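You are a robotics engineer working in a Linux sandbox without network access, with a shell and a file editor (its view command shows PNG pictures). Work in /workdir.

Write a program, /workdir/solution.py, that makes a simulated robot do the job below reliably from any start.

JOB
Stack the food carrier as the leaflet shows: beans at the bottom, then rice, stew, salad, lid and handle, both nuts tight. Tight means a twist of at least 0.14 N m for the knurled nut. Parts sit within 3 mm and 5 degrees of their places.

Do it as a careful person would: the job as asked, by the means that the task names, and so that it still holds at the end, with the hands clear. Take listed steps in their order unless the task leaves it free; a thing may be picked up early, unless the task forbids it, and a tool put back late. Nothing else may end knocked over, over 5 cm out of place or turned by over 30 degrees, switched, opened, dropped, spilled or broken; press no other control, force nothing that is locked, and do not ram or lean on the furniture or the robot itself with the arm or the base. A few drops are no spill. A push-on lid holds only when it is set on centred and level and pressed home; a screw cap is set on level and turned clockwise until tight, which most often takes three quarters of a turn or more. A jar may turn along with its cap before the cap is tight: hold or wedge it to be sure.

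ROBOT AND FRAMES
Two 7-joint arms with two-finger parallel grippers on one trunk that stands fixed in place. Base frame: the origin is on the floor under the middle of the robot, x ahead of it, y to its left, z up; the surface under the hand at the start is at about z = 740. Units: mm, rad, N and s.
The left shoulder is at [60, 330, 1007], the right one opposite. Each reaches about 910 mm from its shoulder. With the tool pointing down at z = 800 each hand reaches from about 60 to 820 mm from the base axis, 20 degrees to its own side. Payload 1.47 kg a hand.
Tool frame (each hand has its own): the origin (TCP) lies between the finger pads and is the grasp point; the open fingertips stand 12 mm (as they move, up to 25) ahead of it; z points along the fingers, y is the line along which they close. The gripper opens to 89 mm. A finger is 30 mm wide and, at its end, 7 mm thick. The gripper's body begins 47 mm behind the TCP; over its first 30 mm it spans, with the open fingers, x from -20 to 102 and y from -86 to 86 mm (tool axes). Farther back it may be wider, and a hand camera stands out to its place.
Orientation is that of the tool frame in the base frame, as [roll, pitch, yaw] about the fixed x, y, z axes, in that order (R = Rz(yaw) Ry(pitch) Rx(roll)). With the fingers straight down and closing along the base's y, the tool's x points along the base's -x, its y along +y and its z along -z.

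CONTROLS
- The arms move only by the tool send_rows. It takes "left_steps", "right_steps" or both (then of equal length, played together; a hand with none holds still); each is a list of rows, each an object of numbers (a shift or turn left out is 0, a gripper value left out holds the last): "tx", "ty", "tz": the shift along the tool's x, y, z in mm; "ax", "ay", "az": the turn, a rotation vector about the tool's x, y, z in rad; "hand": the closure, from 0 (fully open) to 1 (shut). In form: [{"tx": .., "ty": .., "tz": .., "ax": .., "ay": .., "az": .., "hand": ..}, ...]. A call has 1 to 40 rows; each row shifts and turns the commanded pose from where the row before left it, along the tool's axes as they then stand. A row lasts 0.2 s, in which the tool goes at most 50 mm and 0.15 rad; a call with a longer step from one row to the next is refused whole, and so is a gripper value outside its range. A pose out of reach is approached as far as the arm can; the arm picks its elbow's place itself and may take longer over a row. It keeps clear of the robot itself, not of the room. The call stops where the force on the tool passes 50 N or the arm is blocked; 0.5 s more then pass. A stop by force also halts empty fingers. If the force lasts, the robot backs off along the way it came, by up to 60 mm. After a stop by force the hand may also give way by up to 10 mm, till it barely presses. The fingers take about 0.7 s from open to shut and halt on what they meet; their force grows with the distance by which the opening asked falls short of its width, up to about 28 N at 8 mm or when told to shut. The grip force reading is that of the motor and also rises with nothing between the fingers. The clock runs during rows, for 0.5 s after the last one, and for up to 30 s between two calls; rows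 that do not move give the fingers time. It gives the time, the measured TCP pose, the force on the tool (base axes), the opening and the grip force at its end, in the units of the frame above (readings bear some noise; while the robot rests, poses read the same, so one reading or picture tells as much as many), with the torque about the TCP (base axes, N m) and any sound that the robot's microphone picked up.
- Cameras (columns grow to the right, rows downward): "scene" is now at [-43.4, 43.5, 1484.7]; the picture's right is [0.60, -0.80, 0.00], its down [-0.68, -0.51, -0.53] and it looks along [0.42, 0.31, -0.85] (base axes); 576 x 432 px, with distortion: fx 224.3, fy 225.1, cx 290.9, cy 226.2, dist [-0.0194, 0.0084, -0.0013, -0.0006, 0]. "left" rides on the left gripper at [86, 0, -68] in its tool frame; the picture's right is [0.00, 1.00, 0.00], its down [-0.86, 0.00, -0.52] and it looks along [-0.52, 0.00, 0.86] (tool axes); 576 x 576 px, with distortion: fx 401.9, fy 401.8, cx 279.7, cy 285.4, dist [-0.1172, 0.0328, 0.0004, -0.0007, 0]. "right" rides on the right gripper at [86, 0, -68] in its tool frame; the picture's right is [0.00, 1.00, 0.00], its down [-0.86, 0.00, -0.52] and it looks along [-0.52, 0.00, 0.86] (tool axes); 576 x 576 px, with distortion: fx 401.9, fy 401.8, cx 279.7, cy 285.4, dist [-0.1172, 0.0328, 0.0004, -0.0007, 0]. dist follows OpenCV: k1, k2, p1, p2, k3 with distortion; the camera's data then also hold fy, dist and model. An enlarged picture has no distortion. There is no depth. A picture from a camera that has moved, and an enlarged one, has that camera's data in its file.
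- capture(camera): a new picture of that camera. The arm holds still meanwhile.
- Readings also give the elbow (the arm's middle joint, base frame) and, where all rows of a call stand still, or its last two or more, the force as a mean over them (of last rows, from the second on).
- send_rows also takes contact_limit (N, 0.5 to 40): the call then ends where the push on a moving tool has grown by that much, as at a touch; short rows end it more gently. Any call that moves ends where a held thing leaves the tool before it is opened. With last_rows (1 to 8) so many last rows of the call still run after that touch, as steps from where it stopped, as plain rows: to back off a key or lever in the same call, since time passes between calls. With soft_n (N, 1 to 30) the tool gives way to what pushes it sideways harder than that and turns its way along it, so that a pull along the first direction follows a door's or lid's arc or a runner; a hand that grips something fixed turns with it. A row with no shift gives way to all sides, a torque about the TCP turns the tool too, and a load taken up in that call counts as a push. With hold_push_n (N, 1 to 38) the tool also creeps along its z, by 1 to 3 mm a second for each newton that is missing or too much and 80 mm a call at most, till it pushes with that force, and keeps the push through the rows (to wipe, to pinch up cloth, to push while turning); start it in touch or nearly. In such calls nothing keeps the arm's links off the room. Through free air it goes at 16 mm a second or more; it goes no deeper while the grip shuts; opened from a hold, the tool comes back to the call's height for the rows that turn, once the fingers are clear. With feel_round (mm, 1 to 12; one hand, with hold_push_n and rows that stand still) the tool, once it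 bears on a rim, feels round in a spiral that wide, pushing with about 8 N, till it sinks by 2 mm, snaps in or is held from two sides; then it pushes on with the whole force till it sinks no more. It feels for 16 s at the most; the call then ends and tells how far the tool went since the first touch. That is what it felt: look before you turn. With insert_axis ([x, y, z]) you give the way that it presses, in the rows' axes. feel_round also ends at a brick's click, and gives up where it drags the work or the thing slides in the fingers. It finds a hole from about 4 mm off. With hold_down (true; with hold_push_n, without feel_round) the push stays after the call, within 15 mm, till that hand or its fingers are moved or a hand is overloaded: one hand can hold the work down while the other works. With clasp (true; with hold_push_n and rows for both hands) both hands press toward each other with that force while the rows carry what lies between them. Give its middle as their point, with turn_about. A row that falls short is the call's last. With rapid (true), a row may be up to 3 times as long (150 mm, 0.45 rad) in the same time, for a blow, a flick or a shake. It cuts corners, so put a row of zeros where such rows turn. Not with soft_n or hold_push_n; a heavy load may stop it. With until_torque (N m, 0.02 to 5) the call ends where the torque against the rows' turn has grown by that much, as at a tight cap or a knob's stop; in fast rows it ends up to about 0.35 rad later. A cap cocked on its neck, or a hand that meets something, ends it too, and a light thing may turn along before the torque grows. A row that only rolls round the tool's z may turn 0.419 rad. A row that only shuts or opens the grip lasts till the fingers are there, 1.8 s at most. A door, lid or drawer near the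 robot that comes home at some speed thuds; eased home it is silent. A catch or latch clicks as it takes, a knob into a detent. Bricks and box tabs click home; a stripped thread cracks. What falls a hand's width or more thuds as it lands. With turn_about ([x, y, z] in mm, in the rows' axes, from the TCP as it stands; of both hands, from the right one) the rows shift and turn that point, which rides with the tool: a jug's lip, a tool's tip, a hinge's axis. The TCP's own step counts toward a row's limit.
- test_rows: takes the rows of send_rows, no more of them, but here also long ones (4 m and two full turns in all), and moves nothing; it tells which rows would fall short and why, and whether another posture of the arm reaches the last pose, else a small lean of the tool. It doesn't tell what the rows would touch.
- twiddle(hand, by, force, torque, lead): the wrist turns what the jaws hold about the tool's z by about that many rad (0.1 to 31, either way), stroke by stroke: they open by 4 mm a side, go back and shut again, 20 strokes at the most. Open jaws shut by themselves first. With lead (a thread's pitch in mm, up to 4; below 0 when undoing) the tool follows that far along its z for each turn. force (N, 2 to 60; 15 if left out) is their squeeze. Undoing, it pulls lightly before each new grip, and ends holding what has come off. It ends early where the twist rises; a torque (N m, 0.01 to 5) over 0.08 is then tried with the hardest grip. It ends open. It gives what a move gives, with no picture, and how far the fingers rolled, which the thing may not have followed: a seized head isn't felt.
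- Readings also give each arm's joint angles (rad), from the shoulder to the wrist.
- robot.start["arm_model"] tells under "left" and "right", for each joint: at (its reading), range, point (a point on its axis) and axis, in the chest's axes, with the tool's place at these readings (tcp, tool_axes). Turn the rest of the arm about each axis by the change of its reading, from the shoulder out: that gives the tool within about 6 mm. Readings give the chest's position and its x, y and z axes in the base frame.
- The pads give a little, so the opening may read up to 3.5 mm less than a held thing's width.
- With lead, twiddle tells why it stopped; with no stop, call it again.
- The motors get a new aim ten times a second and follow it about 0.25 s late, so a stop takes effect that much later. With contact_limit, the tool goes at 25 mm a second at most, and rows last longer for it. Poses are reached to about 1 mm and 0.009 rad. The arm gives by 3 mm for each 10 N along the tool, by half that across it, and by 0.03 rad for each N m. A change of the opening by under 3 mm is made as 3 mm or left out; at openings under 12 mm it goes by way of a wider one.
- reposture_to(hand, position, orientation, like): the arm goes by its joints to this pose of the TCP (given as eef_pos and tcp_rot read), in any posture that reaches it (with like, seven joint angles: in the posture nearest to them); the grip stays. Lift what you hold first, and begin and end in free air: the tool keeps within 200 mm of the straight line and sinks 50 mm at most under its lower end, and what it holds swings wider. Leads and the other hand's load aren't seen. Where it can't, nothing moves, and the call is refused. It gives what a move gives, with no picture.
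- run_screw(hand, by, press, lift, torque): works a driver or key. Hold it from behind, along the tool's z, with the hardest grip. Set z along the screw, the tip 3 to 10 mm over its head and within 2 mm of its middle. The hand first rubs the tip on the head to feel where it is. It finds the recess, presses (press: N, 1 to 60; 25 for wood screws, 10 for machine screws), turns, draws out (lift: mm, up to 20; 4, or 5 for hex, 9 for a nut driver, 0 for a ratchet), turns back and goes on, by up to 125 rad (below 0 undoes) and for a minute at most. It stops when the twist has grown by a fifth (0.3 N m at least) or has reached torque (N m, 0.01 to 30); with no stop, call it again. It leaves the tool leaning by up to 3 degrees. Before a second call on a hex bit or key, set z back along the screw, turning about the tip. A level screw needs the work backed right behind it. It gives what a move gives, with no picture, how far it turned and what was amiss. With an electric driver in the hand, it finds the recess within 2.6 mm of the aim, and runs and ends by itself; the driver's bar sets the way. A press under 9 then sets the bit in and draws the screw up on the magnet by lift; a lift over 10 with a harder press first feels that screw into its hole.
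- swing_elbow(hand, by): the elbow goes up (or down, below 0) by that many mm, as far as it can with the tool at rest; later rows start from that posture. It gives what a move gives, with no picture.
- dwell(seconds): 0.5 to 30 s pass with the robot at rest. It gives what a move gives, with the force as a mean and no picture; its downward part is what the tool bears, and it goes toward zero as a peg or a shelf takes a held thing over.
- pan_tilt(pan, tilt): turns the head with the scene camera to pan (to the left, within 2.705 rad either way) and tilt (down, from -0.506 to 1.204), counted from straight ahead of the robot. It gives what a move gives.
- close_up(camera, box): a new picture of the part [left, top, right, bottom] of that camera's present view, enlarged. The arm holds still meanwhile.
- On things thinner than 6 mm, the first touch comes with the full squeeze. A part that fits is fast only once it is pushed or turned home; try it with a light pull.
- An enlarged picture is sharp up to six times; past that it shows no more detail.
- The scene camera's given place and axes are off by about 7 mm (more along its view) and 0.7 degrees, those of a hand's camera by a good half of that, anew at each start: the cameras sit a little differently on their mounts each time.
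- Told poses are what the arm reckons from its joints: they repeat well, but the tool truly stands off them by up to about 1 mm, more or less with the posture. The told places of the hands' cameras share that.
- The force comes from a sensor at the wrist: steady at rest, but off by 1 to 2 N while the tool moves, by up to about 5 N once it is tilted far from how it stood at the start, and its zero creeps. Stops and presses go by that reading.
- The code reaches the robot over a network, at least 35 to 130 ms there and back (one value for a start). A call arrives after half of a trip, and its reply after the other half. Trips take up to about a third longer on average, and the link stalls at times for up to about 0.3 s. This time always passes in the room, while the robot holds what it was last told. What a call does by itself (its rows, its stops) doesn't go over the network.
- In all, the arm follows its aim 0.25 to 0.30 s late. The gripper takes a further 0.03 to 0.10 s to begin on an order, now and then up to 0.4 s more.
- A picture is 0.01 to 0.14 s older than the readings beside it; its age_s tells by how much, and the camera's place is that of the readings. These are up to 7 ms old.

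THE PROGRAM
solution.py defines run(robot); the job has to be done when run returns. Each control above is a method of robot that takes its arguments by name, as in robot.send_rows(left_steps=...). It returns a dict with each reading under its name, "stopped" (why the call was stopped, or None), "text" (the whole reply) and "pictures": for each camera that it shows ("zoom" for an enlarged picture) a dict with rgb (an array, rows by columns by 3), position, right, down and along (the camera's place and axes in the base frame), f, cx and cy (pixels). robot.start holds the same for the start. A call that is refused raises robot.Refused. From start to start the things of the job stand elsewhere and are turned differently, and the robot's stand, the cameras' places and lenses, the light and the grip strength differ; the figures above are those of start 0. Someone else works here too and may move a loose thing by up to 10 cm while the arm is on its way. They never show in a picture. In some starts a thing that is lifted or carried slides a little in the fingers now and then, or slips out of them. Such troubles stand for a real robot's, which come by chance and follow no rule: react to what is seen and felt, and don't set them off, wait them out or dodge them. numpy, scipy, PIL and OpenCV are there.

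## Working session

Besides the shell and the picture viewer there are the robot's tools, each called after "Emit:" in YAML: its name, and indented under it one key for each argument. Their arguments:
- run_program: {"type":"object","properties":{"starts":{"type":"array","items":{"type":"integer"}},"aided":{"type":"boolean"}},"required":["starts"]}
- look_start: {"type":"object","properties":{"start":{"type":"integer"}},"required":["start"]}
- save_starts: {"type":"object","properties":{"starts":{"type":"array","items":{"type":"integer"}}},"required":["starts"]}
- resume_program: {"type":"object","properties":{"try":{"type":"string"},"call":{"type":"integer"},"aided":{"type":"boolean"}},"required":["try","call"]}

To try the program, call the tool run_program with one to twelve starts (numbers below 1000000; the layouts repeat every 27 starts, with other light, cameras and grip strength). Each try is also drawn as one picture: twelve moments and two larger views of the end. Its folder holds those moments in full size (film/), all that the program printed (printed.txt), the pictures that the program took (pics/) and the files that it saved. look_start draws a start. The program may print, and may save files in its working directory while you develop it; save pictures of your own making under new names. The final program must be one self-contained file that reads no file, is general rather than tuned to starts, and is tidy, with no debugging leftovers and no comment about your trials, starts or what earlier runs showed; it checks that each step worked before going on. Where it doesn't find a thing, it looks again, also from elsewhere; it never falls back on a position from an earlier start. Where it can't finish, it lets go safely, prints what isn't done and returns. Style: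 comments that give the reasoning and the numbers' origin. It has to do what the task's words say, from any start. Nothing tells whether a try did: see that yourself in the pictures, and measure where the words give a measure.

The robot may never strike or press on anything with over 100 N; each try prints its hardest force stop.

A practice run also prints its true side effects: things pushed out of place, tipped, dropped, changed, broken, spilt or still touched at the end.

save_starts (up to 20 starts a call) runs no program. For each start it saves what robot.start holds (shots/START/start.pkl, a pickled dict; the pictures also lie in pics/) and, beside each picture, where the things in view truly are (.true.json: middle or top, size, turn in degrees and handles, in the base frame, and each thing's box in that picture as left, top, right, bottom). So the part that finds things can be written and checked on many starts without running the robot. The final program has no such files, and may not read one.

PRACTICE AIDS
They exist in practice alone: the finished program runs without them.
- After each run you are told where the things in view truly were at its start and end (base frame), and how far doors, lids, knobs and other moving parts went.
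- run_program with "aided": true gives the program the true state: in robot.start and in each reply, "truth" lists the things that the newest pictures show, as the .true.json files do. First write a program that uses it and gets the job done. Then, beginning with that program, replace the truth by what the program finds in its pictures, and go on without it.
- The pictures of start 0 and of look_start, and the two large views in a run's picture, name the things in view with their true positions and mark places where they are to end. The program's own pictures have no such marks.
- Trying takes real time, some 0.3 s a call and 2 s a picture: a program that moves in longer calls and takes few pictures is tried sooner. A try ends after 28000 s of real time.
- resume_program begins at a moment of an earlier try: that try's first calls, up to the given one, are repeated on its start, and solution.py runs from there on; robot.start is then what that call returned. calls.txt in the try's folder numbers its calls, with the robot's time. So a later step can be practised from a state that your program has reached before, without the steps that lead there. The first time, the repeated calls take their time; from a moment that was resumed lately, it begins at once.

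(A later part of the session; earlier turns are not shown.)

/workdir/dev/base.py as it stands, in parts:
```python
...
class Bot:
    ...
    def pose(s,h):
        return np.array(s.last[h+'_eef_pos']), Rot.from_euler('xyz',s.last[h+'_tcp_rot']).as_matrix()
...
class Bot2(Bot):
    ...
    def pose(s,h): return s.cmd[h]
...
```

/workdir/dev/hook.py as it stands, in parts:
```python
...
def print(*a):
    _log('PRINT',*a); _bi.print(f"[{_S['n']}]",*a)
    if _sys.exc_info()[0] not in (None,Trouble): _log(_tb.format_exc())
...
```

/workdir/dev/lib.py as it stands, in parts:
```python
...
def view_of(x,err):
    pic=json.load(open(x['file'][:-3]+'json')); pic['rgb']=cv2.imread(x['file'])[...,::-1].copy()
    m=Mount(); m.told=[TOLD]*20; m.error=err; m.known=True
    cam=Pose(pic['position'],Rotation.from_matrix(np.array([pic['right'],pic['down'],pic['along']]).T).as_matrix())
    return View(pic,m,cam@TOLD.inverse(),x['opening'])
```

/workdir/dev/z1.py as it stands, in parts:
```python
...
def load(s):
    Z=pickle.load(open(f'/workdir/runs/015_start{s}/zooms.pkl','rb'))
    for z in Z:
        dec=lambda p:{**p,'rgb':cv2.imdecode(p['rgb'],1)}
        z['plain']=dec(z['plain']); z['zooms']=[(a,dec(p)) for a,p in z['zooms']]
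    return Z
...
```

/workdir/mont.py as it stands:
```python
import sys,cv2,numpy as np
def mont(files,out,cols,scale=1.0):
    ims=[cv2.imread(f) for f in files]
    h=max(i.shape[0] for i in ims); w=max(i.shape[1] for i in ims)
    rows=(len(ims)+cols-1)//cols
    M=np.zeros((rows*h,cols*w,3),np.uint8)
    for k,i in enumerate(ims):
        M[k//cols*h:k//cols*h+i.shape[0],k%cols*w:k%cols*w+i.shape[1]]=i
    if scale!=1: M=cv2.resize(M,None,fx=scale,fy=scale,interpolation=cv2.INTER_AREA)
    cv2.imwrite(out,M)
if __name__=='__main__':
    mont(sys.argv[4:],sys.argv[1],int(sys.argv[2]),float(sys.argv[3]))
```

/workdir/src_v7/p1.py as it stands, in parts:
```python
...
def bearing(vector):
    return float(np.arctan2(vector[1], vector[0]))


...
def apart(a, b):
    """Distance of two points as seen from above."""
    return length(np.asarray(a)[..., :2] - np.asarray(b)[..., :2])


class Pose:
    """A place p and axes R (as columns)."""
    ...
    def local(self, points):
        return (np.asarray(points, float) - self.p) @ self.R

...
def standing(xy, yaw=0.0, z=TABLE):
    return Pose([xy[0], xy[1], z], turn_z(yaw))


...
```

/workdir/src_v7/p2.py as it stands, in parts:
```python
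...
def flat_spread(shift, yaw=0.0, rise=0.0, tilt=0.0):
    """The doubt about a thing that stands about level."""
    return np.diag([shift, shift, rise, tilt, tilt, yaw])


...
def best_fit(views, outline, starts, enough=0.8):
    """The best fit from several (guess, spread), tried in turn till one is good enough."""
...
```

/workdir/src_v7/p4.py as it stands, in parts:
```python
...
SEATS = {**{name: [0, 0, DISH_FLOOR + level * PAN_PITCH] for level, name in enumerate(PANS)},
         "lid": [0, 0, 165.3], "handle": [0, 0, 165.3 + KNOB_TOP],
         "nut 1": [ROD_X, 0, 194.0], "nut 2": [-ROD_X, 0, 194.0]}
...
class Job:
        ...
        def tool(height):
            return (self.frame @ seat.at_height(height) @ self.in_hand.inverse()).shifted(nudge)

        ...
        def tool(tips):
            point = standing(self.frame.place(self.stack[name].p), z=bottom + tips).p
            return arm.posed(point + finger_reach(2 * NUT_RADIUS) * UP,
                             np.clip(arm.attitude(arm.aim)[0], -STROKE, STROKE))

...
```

Emit:
run_program:
  starts: [615,616,617,618,619,620,621,622,623,624,625,626]

```text
start 615: the program ran to its end; ended at 643 s after 437 calls; force stops 0; side effects: none; picture: runs/040_start615/film.png
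truly, at the start (base frame, mm): carrier frame middle [534.0, 539.0, 843.0], turned 23.0 degrees; black bean pan middle [377.0, 306.0, 763.0], turned 1.0 degrees; white rice pan middle [565.0, 778.0, 763.0], turned -83.0 degrees; red stew pan middle [366.0, 797.0, 763.0], turned -138.0 degrees; green salad pan middle [549.0, 263.0, 763.0], turned -95.0 degrees; carrier lid middle [506.0, 991.0, 751.0], turned 63.0 degrees; carrying handle middle [365.0, 524.0, 764.0], turned -98.0 degrees; knurled nut middle [406.0, 216.0, 748.0], turned 95.0 degrees; knurled nut middle [654.0, 92.0, 748.0], turned 16.0 degrees
truly, at the end (base frame, mm): carrier frame middle [534.0, 539.0, 843.0], turned 23.0 degrees; black bean pan middle [534.0, 538.0, 768.0], turned 23.0 degrees; white rice pan middle [535.0, 538.0, 808.0], turned -157.0 degrees; red stew pan middle [534.0, 539.0, 848.0], turned -157.0 degrees; green salad pan middle [535.0, 540.0, 888.0], turned 23.0 degrees; carrier lid middle [534.0, 540.0, 916.0], turned 31.0 degrees; carrying handle middle [534.0, 539.0, 952.0], turned -157.0 degrees; knurled nut middle [600.0, 567.0, 942.0], turned 137.0 degrees; knurled nut middle [467.0, 511.0, 942.0], turned 62.0 degrees
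The carrier is stacked and both nuts are tight.

start 616: the program ran to its end; ended at 655 s after 486 calls; force stops 0; side effects: none; picture: runs/040_start616/film.png
truly, at the start (base frame, mm): carrier frame middle [698.0, 370.0, 843.0], turned -83.0 degrees; black bean pan middle [526.0, 148.0, 763.0], turned -67.0 degrees; white rice pan middle [701.0, 596.0, 763.0], turned -107.0 degrees; red stew pan middle [506.0, 607.0, 763.0], turned -93.0 degrees; green salad pan middle [706.0, 168.0, 763.0], turned -95.0 degrees; carrier lid middle [613.0, 811.0, 751.0], turned -155.0 degrees; carrying handle middle [544.0, 387.0, 764.0], turned 120.0 degrees; knurled nut middle [641.0, -70.0, 748.0], turned 96.0 degrees; knurled nut middle [550.0, -14.0, 748.0], turned 105.0 degrees
truly, at the end (base frame, mm): carrier frame middle [698.0, 373.0, 843.0], turned -89.0 degrees; black bean pan middle [699.0, 373.0, 768.0], turned -89.0 degrees; white rice pan middle [699.0, 374.0, 808.0], turned -89.0 degrees; red stew pan middle [698.0, 375.0, 848.0], turned -89.0 degrees; green salad pan middle [697.0, 372.0, 888.0], turned -89.0 degrees; carrier lid middle [697.0, 373.0, 916.0], turned -151.0 degrees; carrying handle middle [697.0, 373.0, 952.0], turned 91.0 degrees; knurled nut middle [696.0, 445.0, 942.0], turned 138.0 degrees; knurled nut middle [699.0, 301.0, 942.0], turned 131.0 degrees
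stew: stopped in row 6 (left hand): the held thing left the tool
stew: it isn't where it was
stew: stopped in row 8 (left hand): the held thing left the tool
lid: stopped in row 12 (left hand): the held thing left the tool
The carrier is stacked and both nuts are tight.

start 617: the program ran to its end; ended at 588 s after 448 calls; force stops 0; side effects: none; picture: runs/040_start617/film.png
truly, at the start (base frame, mm): carrier frame middle [703.0, 391.0, 843.0], turned 92.0 degrees; black bean pan middle [548.0, 114.0, 763.0], turned 104.0 degrees; white rice pan middle [716.0, 614.0, 763.0], turned -82.0 degrees; red stew pan middle [510.0, 583.0, 763.0], turned 131.0 degrees; green salad pan middle [720.0, 201.0, 763.0], turned -90.0 degrees; carrier lid middle [746.0, 847.0, 751.0], turned -27.0 degrees; carrying handle middle [539.0, 375.0, 764.0], turned -85.0 degrees; knurled nut middle [659.0, -72.0, 748.0], turned -57.0 degrees; knurled nut middle [681.0, 30.0, 748.0], turned -84.0 degrees
truly, at the end (base frame, mm): carrier frame middle [702.0, 393.0, 843.0], turned 92.0 degrees; black bean pan middle [702.0, 394.0, 768.0], turned 92.0 degrees; white rice pan middle [703.0, 393.0, 808.0], turned -88.0 degrees; red stew pan middle [702.0, 394.0, 848.0], turned 92.0 degrees; green salad pan middle [703.0, 394.0, 888.0], turned -88.0 degrees; carrier lid middle [704.0, 393.0, 916.0], turned -13.0 degrees; carrying handle middle [703.0, 392.0, 952.0], turned -88.0 degrees; knurled nut middle [704.0, 321.0, 942.0], turned -22.0 degrees; knurled nut middle [700.0, 465.0, 942.0], turned -46.0 degrees
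The carrier is stacked and both nuts are tight.

start 618: the program ran to its end; ended at 690 s after 490 calls; force stops 0; side effects: none; picture: runs/040_start618/film.png
truly, at the start (base frame, mm): carrier frame middle [701.0, 392.0, 843.0], turned -81.0 degrees; black bean pan middle [540.0, 26.0, 763.0], turned -115.0 degrees; white rice pan middle [720.0, 624.0, 763.0], turned -90.0 degrees; red stew pan middle [538.0, 635.0, 763.0], turned -122.0 degrees; green salad pan middle [728.0, 157.0, 763.0], turned -95.0 degrees; carrier lid middle [766.0, 840.0, 751.0], turned 110.0 degrees; carrying handle middle [557.0, 367.0, 764.0], turned -122.0 degrees; knurled nut middle [737.0, 37.0, 748.0], turned -95.0 degrees; knurled nut middle [696.0, -68.0, 748.0], turned -131.0 degrees
truly, at the end (base frame, mm): carrier frame middle [702.0, 392.0, 843.0], turned -83.0 degrees; black bean pan middle [702.0, 392.0, 768.0], turned -83.0 degrees; white rice pan middle [702.0, 392.0, 808.0], turned -83.0 degrees; red stew pan middle [702.0, 391.0, 848.0], turned -83.0 degrees; green salad pan middle [703.0, 391.0, 888.0], turned -83.0 degrees; carrier lid middle [702.0, 390.0, 916.0], turned 124.0 degrees; carrying handle middle [702.0, 391.0, 952.0], turned -83.0 degrees; knurled nut middle [710.0, 320.0, 942.0], turned -75.0 degrees; knurled nut middle [693.0, 463.0, 942.0], turned 2.0 degrees
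beans: it isn't where it was
nut 1: it isn't to be seen on its rod
The carrier is stacked and both nuts are tight.

start 619: the program ran to its end; ended at 766 s after 545 calls; force stops 0; side effects: none; picture: runs/040_start619/film.png
truly, at the start (base frame, mm): carrier frame middle [669.0, 315.0, 843.0], turned -8.0 degrees; black bean pan middle [541.0, 35.0, 763.0], turned -84.0 degrees; white rice pan middle [729.0, 544.0, 763.0], turned -89.0 degrees; red stew pan middle [588.0, 574.0, 763.0], turned 87.0 degrees; green salad pan middle [702.0, 129.0, 763.0], turned 91.0 degrees; carrier lid middle [751.0, 796.0, 751.0], turned 23.0 degrees; carrying handle middle [496.0, 303.0, 764.0], turned -91.0 degrees; knurled nut middle [650.0, -35.0, 748.0], turned -127.0 degrees; knurled nut middle [764.0, -21.0, 748.0], turned 143.0 degrees
truly, at the end (base frame, mm): carrier frame middle [661.0, 316.0, 843.0], turned -9.0 degrees; black bean pan middle [659.0, 316.0, 768.0], turned -9.0 degrees; white rice pan middle [661.0, 316.0, 808.0], turned -8.0 degrees; red stew pan middle [660.0, 315.0, 848.0], turned -9.0 degrees; green salad pan middle [662.0, 316.0, 888.0], turned 171.0 degrees; carrier lid middle [661.0, 316.0, 916.0], turned -17.0 degrees; carrying handle middle [661.0, 316.0, 952.0], turned -9.0 degrees; knurled nut middle [590.0, 327.0, 942.0], turned -96.0 degrees; knurled nut middle [732.0, 305.0, 942.0], turned 165.0 degrees
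beans: it has slid in the fingers
rice: stopped in row 6 (left hand): the held thing left the tool
rice: stopped in row 8 (left hand): the held thing left the tool
stew: stopped in row 14 (left hand): the held thing left the tool
stew: stopped in row 6 (left hand): the held thing left the tool
lid: it isn't where it was
The carrier is stacked and both nuts are tight.

start 620: the program ran to its end; ended at 619 s after 430 calls; force stops 0; side effects: none; picture: runs/040_start620/film.png
truly, at the start (base frame, mm): carrier frame middle [486.0, 554.0, 843.0], turned -95.0 degrees; black bean pan middle [421.0, 323.0, 763.0], turned -13.0 degrees; white rice pan middle [528.0, 748.0, 763.0], turned -92.0 degrees; red stew pan middle [371.0, 765.0, 763.0], turned -89.0 degrees; green salad pan middle [662.0, 238.0, 763.0], turned 76.0 degrees; carrier lid middle [441.0, 996.0, 751.0], turned 133.0 degrees; carrying handle middle [354.0, 502.0, 764.0], turned -103.0 degrees; knurled nut middle [458.0, 203.0, 748.0], turned 56.0 degrees; knurled nut middle [593.0, 88.0, 748.0], turned -105.0 degrees
truly, at the end (base frame, mm): carrier frame middle [486.0, 553.0, 843.0], turned -95.0 degrees; black bean pan middle [487.0, 553.0, 768.0], turned 85.0 degrees; white rice pan middle [488.0, 554.0, 808.0], turned -95.0 degrees; red stew pan middle [487.0, 554.0, 848.0], turned -95.0 degrees; green salad pan middle [487.0, 553.0, 888.0], turned 85.0 degrees; carrier lid middle [487.0, 554.0, 916.0], turned 100.0 degrees; carrying handle middle [487.0, 554.0, 952.0], turned -95.0 degrees; knurled nut middle [480.0, 482.0, 942.0], turned 94.0 degrees; knurled nut middle [493.0, 625.0, 942.0], turned 0.0 degrees
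The carrier is stacked and both nuts are tight.

start 621: the program ran to its end; ended at 652 s after 440 calls; force stops 0; side effects: none; picture: runs/040_start621/film.png
truly, at the start (base frame, mm): carrier frame middle [669.0, 446.0, 843.0], turned -78.0 degrees; black bean pan middle [467.0, 199.0, 763.0], turned 95.0 degrees; white rice pan middle [668.0, 672.0, 763.0], turned -77.0 degrees; red stew pan middle [485.0, 685.0, 763.0], turned -89.0 degrees; green salad pan middle [657.0, 195.0, 763.0], turned -102.0 degrees; carrier lid middle [518.0, 860.0, 751.0], turned 179.0 degrees; carrying handle middle [520.0, 471.0, 764.0], turned 98.0 degrees; knurled nut middle [566.0, 64.0, 748.0], turned -106.0 degrees; knurled nut middle [640.0, 27.0, 748.0], turned -41.0 degrees
truly, at the end (base frame, mm): carrier frame middle [668.0, 446.0, 843.0], turned -79.0 degrees; black bean pan middle [669.0, 446.0, 768.0], turned 101.0 degrees; white rice pan middle [669.0, 445.0, 808.0], turned -79.0 degrees; red stew pan middle [669.0, 446.0, 848.0], turned -79.0 degrees; green salad pan middle [670.0, 446.0, 888.0], turned -79.0 degrees; carrier lid middle [669.0, 445.0, 916.0], turned -158.0 degrees; carrying handle middle [669.0, 445.0, 952.0], turned 101.0 degrees; knurled nut middle [682.0, 375.0, 942.0], turned -75.0 degrees
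lid: stopped in row 11 (left hand): the held thing left the tool
handle: it doesn't lie in the fingers as it should
The carrier is stacked and both nuts are tight.

start 622: the program ran to its end; ended at 597 s after 439 calls; force stops 0; side effects: none; picture: runs/040_start622/film.png
truly, at the start (base frame, mm): carrier frame middle [589.0, 483.0, 843.0], turned -84.0 degrees; black bean pan middle [451.0, 183.0, 763.0], turned -79.0 degrees; white rice pan middle [614.0, 708.0, 763.0], turned -92.0 degrees; red stew pan middle [430.0, 711.0, 763.0], turned 123.0 degrees; green salad pan middle [634.0, 28.0, 763.0], turned 85.0 degrees; carrier lid middle [618.0, 933.0, 751.0], turned 154.0 degrees; carrying handle middle [459.0, 466.0, 764.0], turned -108.0 degrees; knurled nut middle [562.0, 344.0, 748.0], turned 22.0 degrees; knurled nut middle [630.0, 208.0, 748.0], turned 104.0 degrees
truly, at the end (base frame, mm): carrier frame middle [590.0, 483.0, 843.0], turned -84.0 degrees; black bean pan middle [591.0, 483.0, 768.0], turned -84.0 degrees; white rice pan middle [591.0, 483.0, 808.0], turned -84.0 degrees; red stew pan middle [590.0, 483.0, 848.0], turned 95.0 degrees; green salad pan middle [590.0, 482.0, 888.0], turned 95.0 degrees; carrier lid middle [590.0, 483.0, 916.0], turned 77.0 degrees; carrying handle middle [589.0, 482.0, 952.0], turned -84.0 degrees; knurled nut middle [597.0, 411.0, 942.0], turned 124.0 degrees
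The carrier is stacked and both nuts are tight.

start 623: the program ran to its end; ended at 641 s after 437 calls; force stops 0; side effects: none; picture: runs/040_start623/film.png
truly, at the start (base frame, mm): carrier frame middle [539.0, 533.0, 843.0], turned 17.0 degrees; black bean pan middle [425.0, 303.0, 763.0], turned -92.0 degrees; white rice pan middle [561.0, 736.0, 763.0], turned -101.0 degrees; red stew pan middle [385.0, 728.0, 763.0], turned -96.0 degrees; green salad pan middle [575.0, 314.0, 763.0], turned -89.0 degrees; carrier lid middle [563.0, 971.0, 751.0], turned -49.0 degrees; carrying handle middle [362.0, 513.0, 764.0], turned 99.0 degrees; knurled nut middle [375.0, 178.0, 748.0], turned -27.0 degrees; knurled nut middle [583.0, 84.0, 748.0], turned 111.0 degrees; food carrier leaflet middle [763.0, 557.0, 873.0], turned -90.0 degrees
truly, at the end (base frame, mm): carrier frame middle [539.0, 532.0, 843.0], turned 17.0 degrees; black bean pan middle [539.0, 533.0, 768.0], turned 17.0 degrees; white rice pan middle [538.0, 532.0, 808.0], turned -163.0 degrees; red stew pan middle [539.0, 532.0, 848.0], turned -163.0 degrees; green salad pan middle [539.0, 533.0, 888.0], turned 17.0 degrees; carrier lid middle [539.0, 532.0, 916.0], turned -78.0 degrees; carrying handle middle [539.0, 531.0, 952.0], turned 17.0 degrees; knurled nut middle [470.0, 511.0, 942.0], turned 23.0 degrees; knurled nut middle [608.0, 553.0, 942.0], turned 158.0 degrees
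The carrier is stacked and both nuts are tight.

start 624: the program ran to its end; ended at 648 s after 465 calls; force stops 0; side effects: none; picture: runs/040_start624/film.png
truly, at the start (base frame, mm): carrier frame middle [660.0, 397.0, 843.0], turned -83.0 degrees; black bean pan middle [543.0, 154.0, 763.0], turned -173.0 degrees; white rice pan middle [711.0, 623.0, 763.0], turned -87.0 degrees; red stew pan middle [533.0, 642.0, 763.0], turned -87.0 degrees; green salad pan middle [716.0, 173.0, 763.0], turned 96.0 degrees; carrier lid middle [646.0, 839.0, 751.0], turned 40.0 degrees; carrying handle middle [518.0, 335.0, 764.0], turned 62.0 degrees; knurled nut middle [552.0, 17.0, 748.0], turned -107.0 degrees; knurled nut middle [777.0, 5.0, 748.0], turned -112.0 degrees
truly, at the end (base frame, mm): carrier frame middle [659.0, 396.0, 843.0], turned -84.0 degrees; black bean pan middle [659.0, 395.0, 768.0], turned -84.0 degrees; white rice pan middle [659.0, 397.0, 808.0], turned -84.0 degrees; red stew pan middle [660.0, 396.0, 848.0], turned -84.0 degrees; green salad pan middle [660.0, 396.0, 888.0], turned 96.0 degrees; carrier lid middle [660.0, 396.0, 916.0], turned -41.0 degrees; carrying handle middle [659.0, 396.0, 952.0], turned 96.0 degrees; knurled nut middle [652.0, 468.0, 942.0], turned -63.0 degrees; knurled nut middle [667.0, 325.0, 942.0], turned -74.0 degrees
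The carrier is stacked and both nuts are tight.

start 625: the program ran to its end; ended at 651 s after 433 calls; force stops 0; side effects: none; picture: runs/040_start625/film.png
truly, at the start (base frame, mm): carrier frame middle [636.0, 413.0, 843.0], turned -99.0 degrees; black bean pan middle [476.0, 188.0, 763.0], turned -85.0 degrees; white rice pan middle [668.0, 658.0, 763.0], turned -87.0 degrees; red stew pan middle [520.0, 675.0, 763.0], turned 86.0 degrees; green salad pan middle [673.0, 205.0, 763.0], turned -100.0 degrees; carrier lid middle [650.0, 873.0, 751.0], turned 25.0 degrees; carrying handle middle [483.0, 402.0, 764.0], turned 49.0 degrees; knurled nut middle [676.0, 63.0, 748.0], turned 18.0 degrees; knurled nut middle [813.0, 8.0, 748.0], turned -130.0 degrees; food carrier leaflet middle [859.0, 455.0, 873.0], turned -90.0 degrees
truly, at the end (base frame, mm): carrier frame middle [636.0, 412.0, 843.0], turned -98.0 degrees; black bean pan middle [636.0, 413.0, 768.0], turned -98.0 degrees; white rice pan middle [636.0, 413.0, 808.0], turned -98.0 degrees; red stew pan middle [636.0, 412.0, 848.0], turned 81.0 degrees; green salad pan middle [638.0, 413.0, 888.0], turned -98.0 degrees; carrier lid middle [637.0, 413.0, 916.0], turned 37.0 degrees; carrying handle middle [637.0, 413.0, 952.0], turned 81.0 degrees; knurled nut middle [626.0, 341.0, 942.0], turned 43.0 degrees; knurled nut middle [647.0, 484.0, 942.0], turned -91.0 degrees
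The carrier is stacked and both nuts are tight.

start 626: the program ran to its end; ended at 726 s after 503 calls; force stops 0; side effects: none; picture: runs/040_start626/film.png
truly, at the start (base frame, mm): carrier frame middle [700.0, 376.0, 843.0], turned -79.0 degrees; black bean pan middle [543.0, 82.0, 763.0], turned 166.0 degrees; white rice pan middle [723.0, 580.0, 763.0], turned -81.0 degrees; red stew pan middle [538.0, 639.0, 763.0], turned -50.0 degrees; green salad pan middle [714.0, 169.0, 763.0], turned -88.0 degrees; carrier lid middle [771.0, 788.0, 751.0], turned 2.0 degrees; carrying handle middle [530.0, 325.0, 764.0], turned -114.0 degrees; knurled nut middle [681.0, -26.0, 748.0], turned 105.0 degrees; knurled nut middle [743.0, -77.0, 748.0], turned -142.0 degrees
truly, at the end (base frame, mm): carrier frame middle [699.0, 375.0, 843.0], turned -79.0 degrees; black bean pan middle [700.0, 375.0, 768.0], turned -79.0 degrees; white rice pan middle [699.0, 375.0, 808.0], turned -79.0 degrees; red stew pan middle [701.0, 375.0, 848.0], turned -79.0 degrees; green salad pan middle [700.0, 375.0, 888.0], turned -79.0 degrees; carrier lid middle [699.0, 375.0, 916.0], turned -139.0 degrees; carrying handle middle [699.0, 376.0, 952.0], turned -78.0 degrees; knurled nut middle [713.0, 305.0, 942.0], turned -136.0 degrees; knurled nut middle [686.0, 446.0, 942.0], turned -8.0 degrees
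rice: stopped in row 10 (left hand): the held thing left the tool
lid: stopped in row 4 (left hand): the held thing left the tool
The carrier is stacked and both nuts are tight.
```

```bash
cd /workdir; cd dev; cat > t17.py <<'EOF'
from lib import *
run=sys.argv[1]; P=f'/workdir/runs/{run}/pics/'
fs=sorted(glob.glob(P+'*_left.png'))[1:]; zs=[int(os.path.basename(f)[:3]) for f in sorted(glob.glob(P+'*_zoom.png'))]
# measure_rods views: followed by two zooms
for f in fs:
    n=int(os.path.basename(f)[:3])
    if n+1 in zs and n+2 in zs:
        j=json.load(open(f[:-3]+'json')); print(n,np.round(j['position']),round(np.degrees(bearing(j['right'])),1))
EOF
python3 -B t17.py 040_start616
```

```text
56 [ 758.  377. 1079.] -83.4
89 [ 761.  377. 1077.] -83.1
106 [ 758.  377. 1078.] -82.9
117 [ 759.  376. 1078.] -83.4
140 [ 758.  376. 1078.] -83.1
179 [ 761.  378. 1077.] -83.1
211 [ 757.  378. 1077.] -83.0
227 [ 758.  377. 1078.] -83.1
257 [ 758.  377. 1078.] -83.1
286 [ 756.  379. 1108.] -82.8
```

View /workdir/runs/040_start616/film.png

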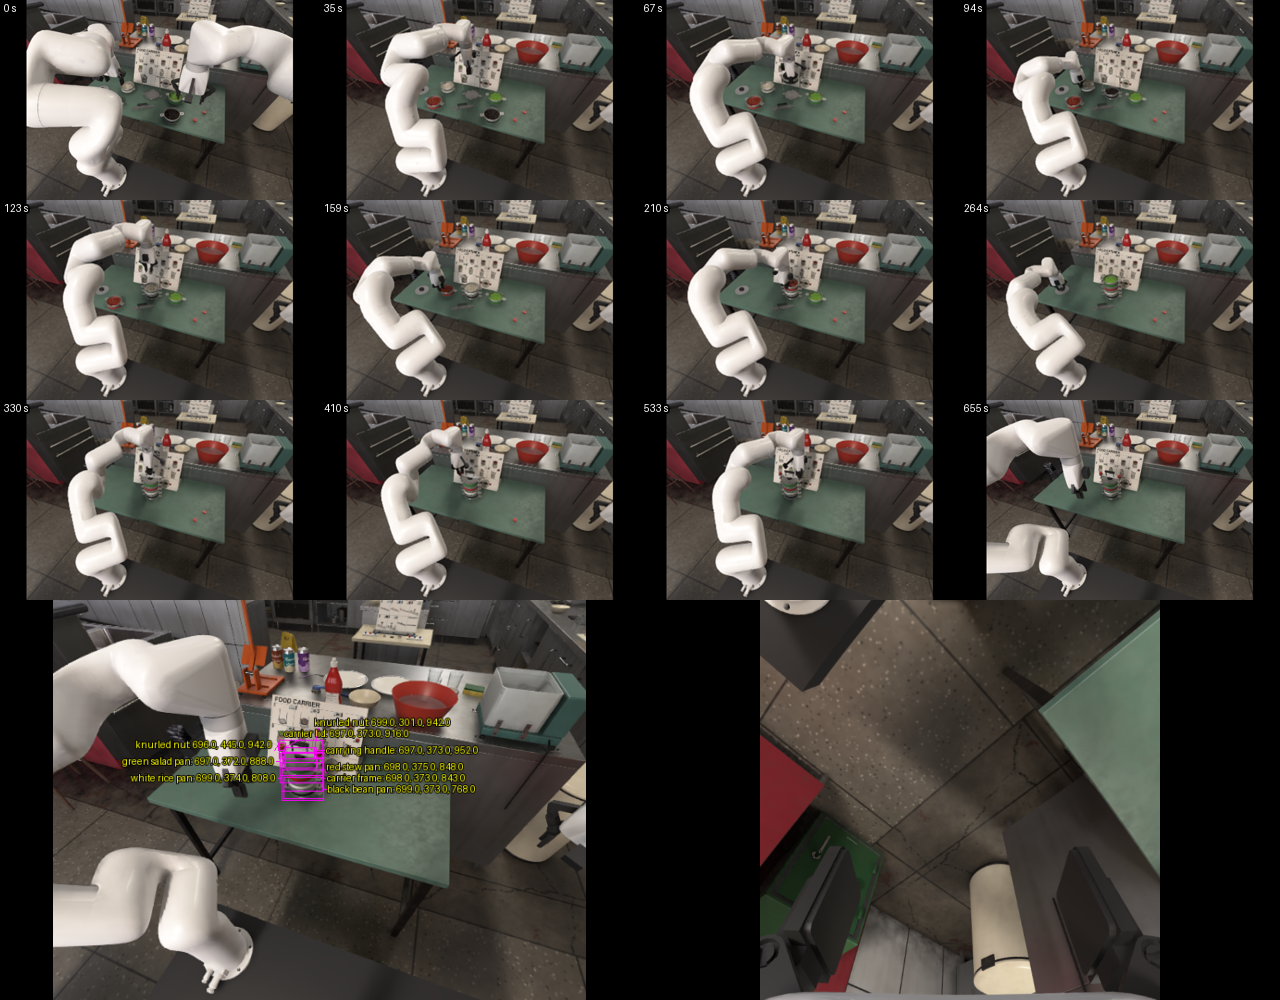

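```bash
cd /workdir/dev; cat > t18.py <<'EOF'
from lib import *
run=sys.argv[1]; first=int(sys.argv[2]); fr=standing([float(sys.argv[3]),float(sys.argv[4])],np.radians(float(sys.argv[5]))); P=f'/workdir/runs/{run}/pics/'
fs=[f for f in sorted(glob.glob(P+'*_left.png')) if int(os.path.basename(f)[:3])>=first]
h=fr@Pose(SEATS['handle'],np.eye(3)); o=[]
for f in fs:
    v=view_of(dict(file=f,opening=29.6),np.zeros(6))
    if apart(v.tool.p,fr.p)>100: continue
    r=best_fit([v],handle_outline,[(h,flat_spread(4,.05,4,.01))]*1)
    side=np.sign(fr.local(v.tool.p)[0])
    o.append(f"{os.path.basename(f)[:3]}{'+' if side>0 else '-'} z{v.tool.p[2]:.0f} q{r.quality:.1f} y{np.degrees(r.pose.yaw):.1f}")
print(' | '.join(o))
EOF
python3 -B t18.py 040_start616 286 698 372 -85
```

```text
286+ z1040 q0.8 y-83.3 | 305- z1021 q0.8 y-83.2 | 308- z979 q0.8 y-83.5 | 310- z966 q0.8 y-83.7 | 314+ z1040 q0.8 y-83.6 | 319- z993 q0.8 y-83.8 | 321- z993 q0.6 y-83.6 | 327- z965 q0.7 y-83.5 | 329- z964 q0.6 y-83.9 | 336- z964 q0.7 y-85.0 | 338- z964 q0.6 y-85.0 | 344- z963 q0.8 y-85.8 | 346- z964 q0.6 y-86.0 | 352- z963 q0.7 y-86.0 | 354- z964 q0.6 y-86.2 | 360- z964 q0.8 y-87.0 | 362- z964 q0.6 y-86.8 | 369- z964 q0.7 y-86.3 | 371- z963 q0.7 y-86.3 | 377- z964 q0.7 y-86.4 | 380- z964 q0.7 y-86.7 | 387- z964 q0.7 y-87.1 | 389- z965 q0.6 y-87.3 | 395- z964 q0.8 y-87.3 | 397- z964 q0.7 y-87.3 | 410- z1040 q0.7 y-87.3 | 428+ z1020 q0.8 y-86.9 | 431+ z977 q0.8 y-87.5 | 433+ z966 q0.6 y-88.0 | 437- z1039 q0.7 y-87.4 | 440+ z993 q0.7 y-88.0 | 442+ z992 q0.8 y-87.5 | 449+ z963 q0.5 y-87.5 | 451+ z963 q0.7 y-87.8 | 456+ z964 q0.5 y-87.5 | 458+ z963 q0.8 y-87.6 | 465+ z963 q0.5 y-87.1 | 467+ z964 q0.8 y-87.3 | 473+ z964 q0.6 y-87.9 | 475+ z964 q0.8 y-87.7 | 481+ z964 q0.5 y-88.7 | 483+ z964 q0.7 y-89.0 |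 490+ z964 q0.6 y-89.7 | 492+ z964 q0.7 y-89.9 | 498+ z964 q0.6 y-89.4 | 500+ z964 q0.7 y-89.5 | 507+ z964 q0.5 y-89.6 | 509+ z964 q0.7 y-89.5 | 514+ z964 q0.6 y-89.8 | 516+ z964 q0.7 y-89.6
```

```bash
cd /workdir/dev; python3 -B t17.py 040_start618; python3 -B t18.py 040_start618 260 702 392 -82; echo; python3 -B t17.py 040_start621; cd ..; ls runs/040_start621/pics | grep png | sed 's/_left.png//; s/_zoom.png/z/' | tr '\n' ' '
```

```text
21 [ 764.  401. 1077.] -81.6
74 [ 764.  401. 1077.] -81.5
107 [ 764.  403. 1076.] -81.4
140 [ 764.  402. 1078.] -81.4
172 [ 764.  400. 1077.] -81.8
225 [ 763.  401. 1076.] -81.4
253 [ 764.  402. 1106.] -81.6
291- z1020 q0.9 y-81.7 | 294- z976 q0.8 y-81.7 | 296- z966 q0.7 y-81.7 | 301+ z1039 q0.7 y-81.5 | 305- z992 q0.8 y-81.8 | 307- z992 q0.8 y-81.5 | 313- z964 q0.7 y-81.7 | 315- z963 q0.7 y-81.4 | 322- z963 q0.7 y-81.7 | 324- z963 q0.7 y-81.5 | 329- z963 q0.7 y-81.6 | 331- z962 q0.7 y-81.5 | 337- z963 q0.7 y-81.5 | 339- z963 q0.7 y-81.6 | 344- z962 q0.7 y-81.6 | 346- z963 q0.6 y-81.4 | 348- z1040 q0.8 y-81.5 | 353- z992 q0.7 y-81.6 | 355- z992 q0.8 y-81.6 | 361- z964 q0.7 y-82.1 | 363- z964 q0.7 y-82.0 | 370- z963 q0.7 y-82.7 | 372- z964 q0.6 y-82.3 | 379- z964 q0.7 y-82.1 | 381- z964 q0.6 y-81.9 | 386- z964 q0.7 y-82.3 | 388- z964 q0.7 y-82.1 | 406- z1039 q0.8 y-82.0 | 441+ z1020 q0.9 y-82.1 | 444+ z976 q0.7 y-82.0 | 446+ z966 q0.7 y-82.5 | 450- z1040 q0.6 y-82.9 | 453+ z992 q0.7 y-82.5 | 456+ z992 q0.6 y-82.5 | 462+ z963 q0.5 y-82.5 | 464+ z963 q0.7 y-82.5 | 469+ z964 q0.5 y-81.9 | 471+ z964 q0.7 y-82.1 | 476+ z963 q0.5 y-82.3 | 479+ z963 q0.7 y-82.4 | 484+ z964 q0.5 y-82.4 | 486+ z963 q0.7 y-82.2 | 492+ z963 q0.5 y-83.0 | 494+ z963 q0.7 y-83.0 | 499+ z963 q0.5 y-83.1 | 501+ z963 q0.7 y-82.7 | 508+ z963 q0.5 y-82.4 | 510+ z963 q0.8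 y-82.6 | 517+ z963 q0.5 y-83.2 | 519+ z963 q0.7 y-83.1 | 524+ z962 q0.7 y-83.0 | 526+ z963 q0.7 y-82.8

21 [ 730.  459. 1079.] -77.9
56 [ 730.  458. 1079.] -78.3
89 [ 730.  458. 1078.] -78.3
122 [ 730.  459. 1078.] -78.2
154 [ 730.  460. 1078.] -78.0
171 [ 730.  458. 1078.] -78.3
201 [ 729.  459. 1078.] -78.2
222 [ 729.  458. 1079.] -78.1
253 [ 730.  460. 1108.] -78.1
000 000_right.png 000_scene.png 005 007 010 013 015 018 021 022z 023z 025 028 035 037 040 042 043z 046 048 056 057z 058z 061 063 070 073 075 076z 079 081 089 090z 091z 093 095 102 104 107 109 110z 112 115 122 123z 124z 126 129 135 137 140 142 143z 145 148 154 155z 156z 159 161 167 171 172z 173z 175 177 179 186 188 190 193 194z 196 201 202z 203z 206 208 214 216 222 223z 224z 226 229 231 237 239 241 244 245z 247 249 253 254z 255z 258 260 266 268 270 273 274z 276 278 282 283z 286 288 295 297 303 306 311 313 318 320 326 328 333 335 341 343 350 353 358 360 372 373z 376 378 384 386 388 390 391z 393 395 400 403 405 411 413 419 421 426 428 433 435 441 443 448 450 455 457 464 466 471 473 
```

```bash
cd /workdir; A=runs/040_start618/pics; B=runs/040_start621/pics; python3 mont.py /tmp/m.png 3 0.75 $A/339_left.png $A/344_left.png $A/346_left.png $B/208_left.png $B/214_left.png $B/216_left.png
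```

```text
(no output)
```

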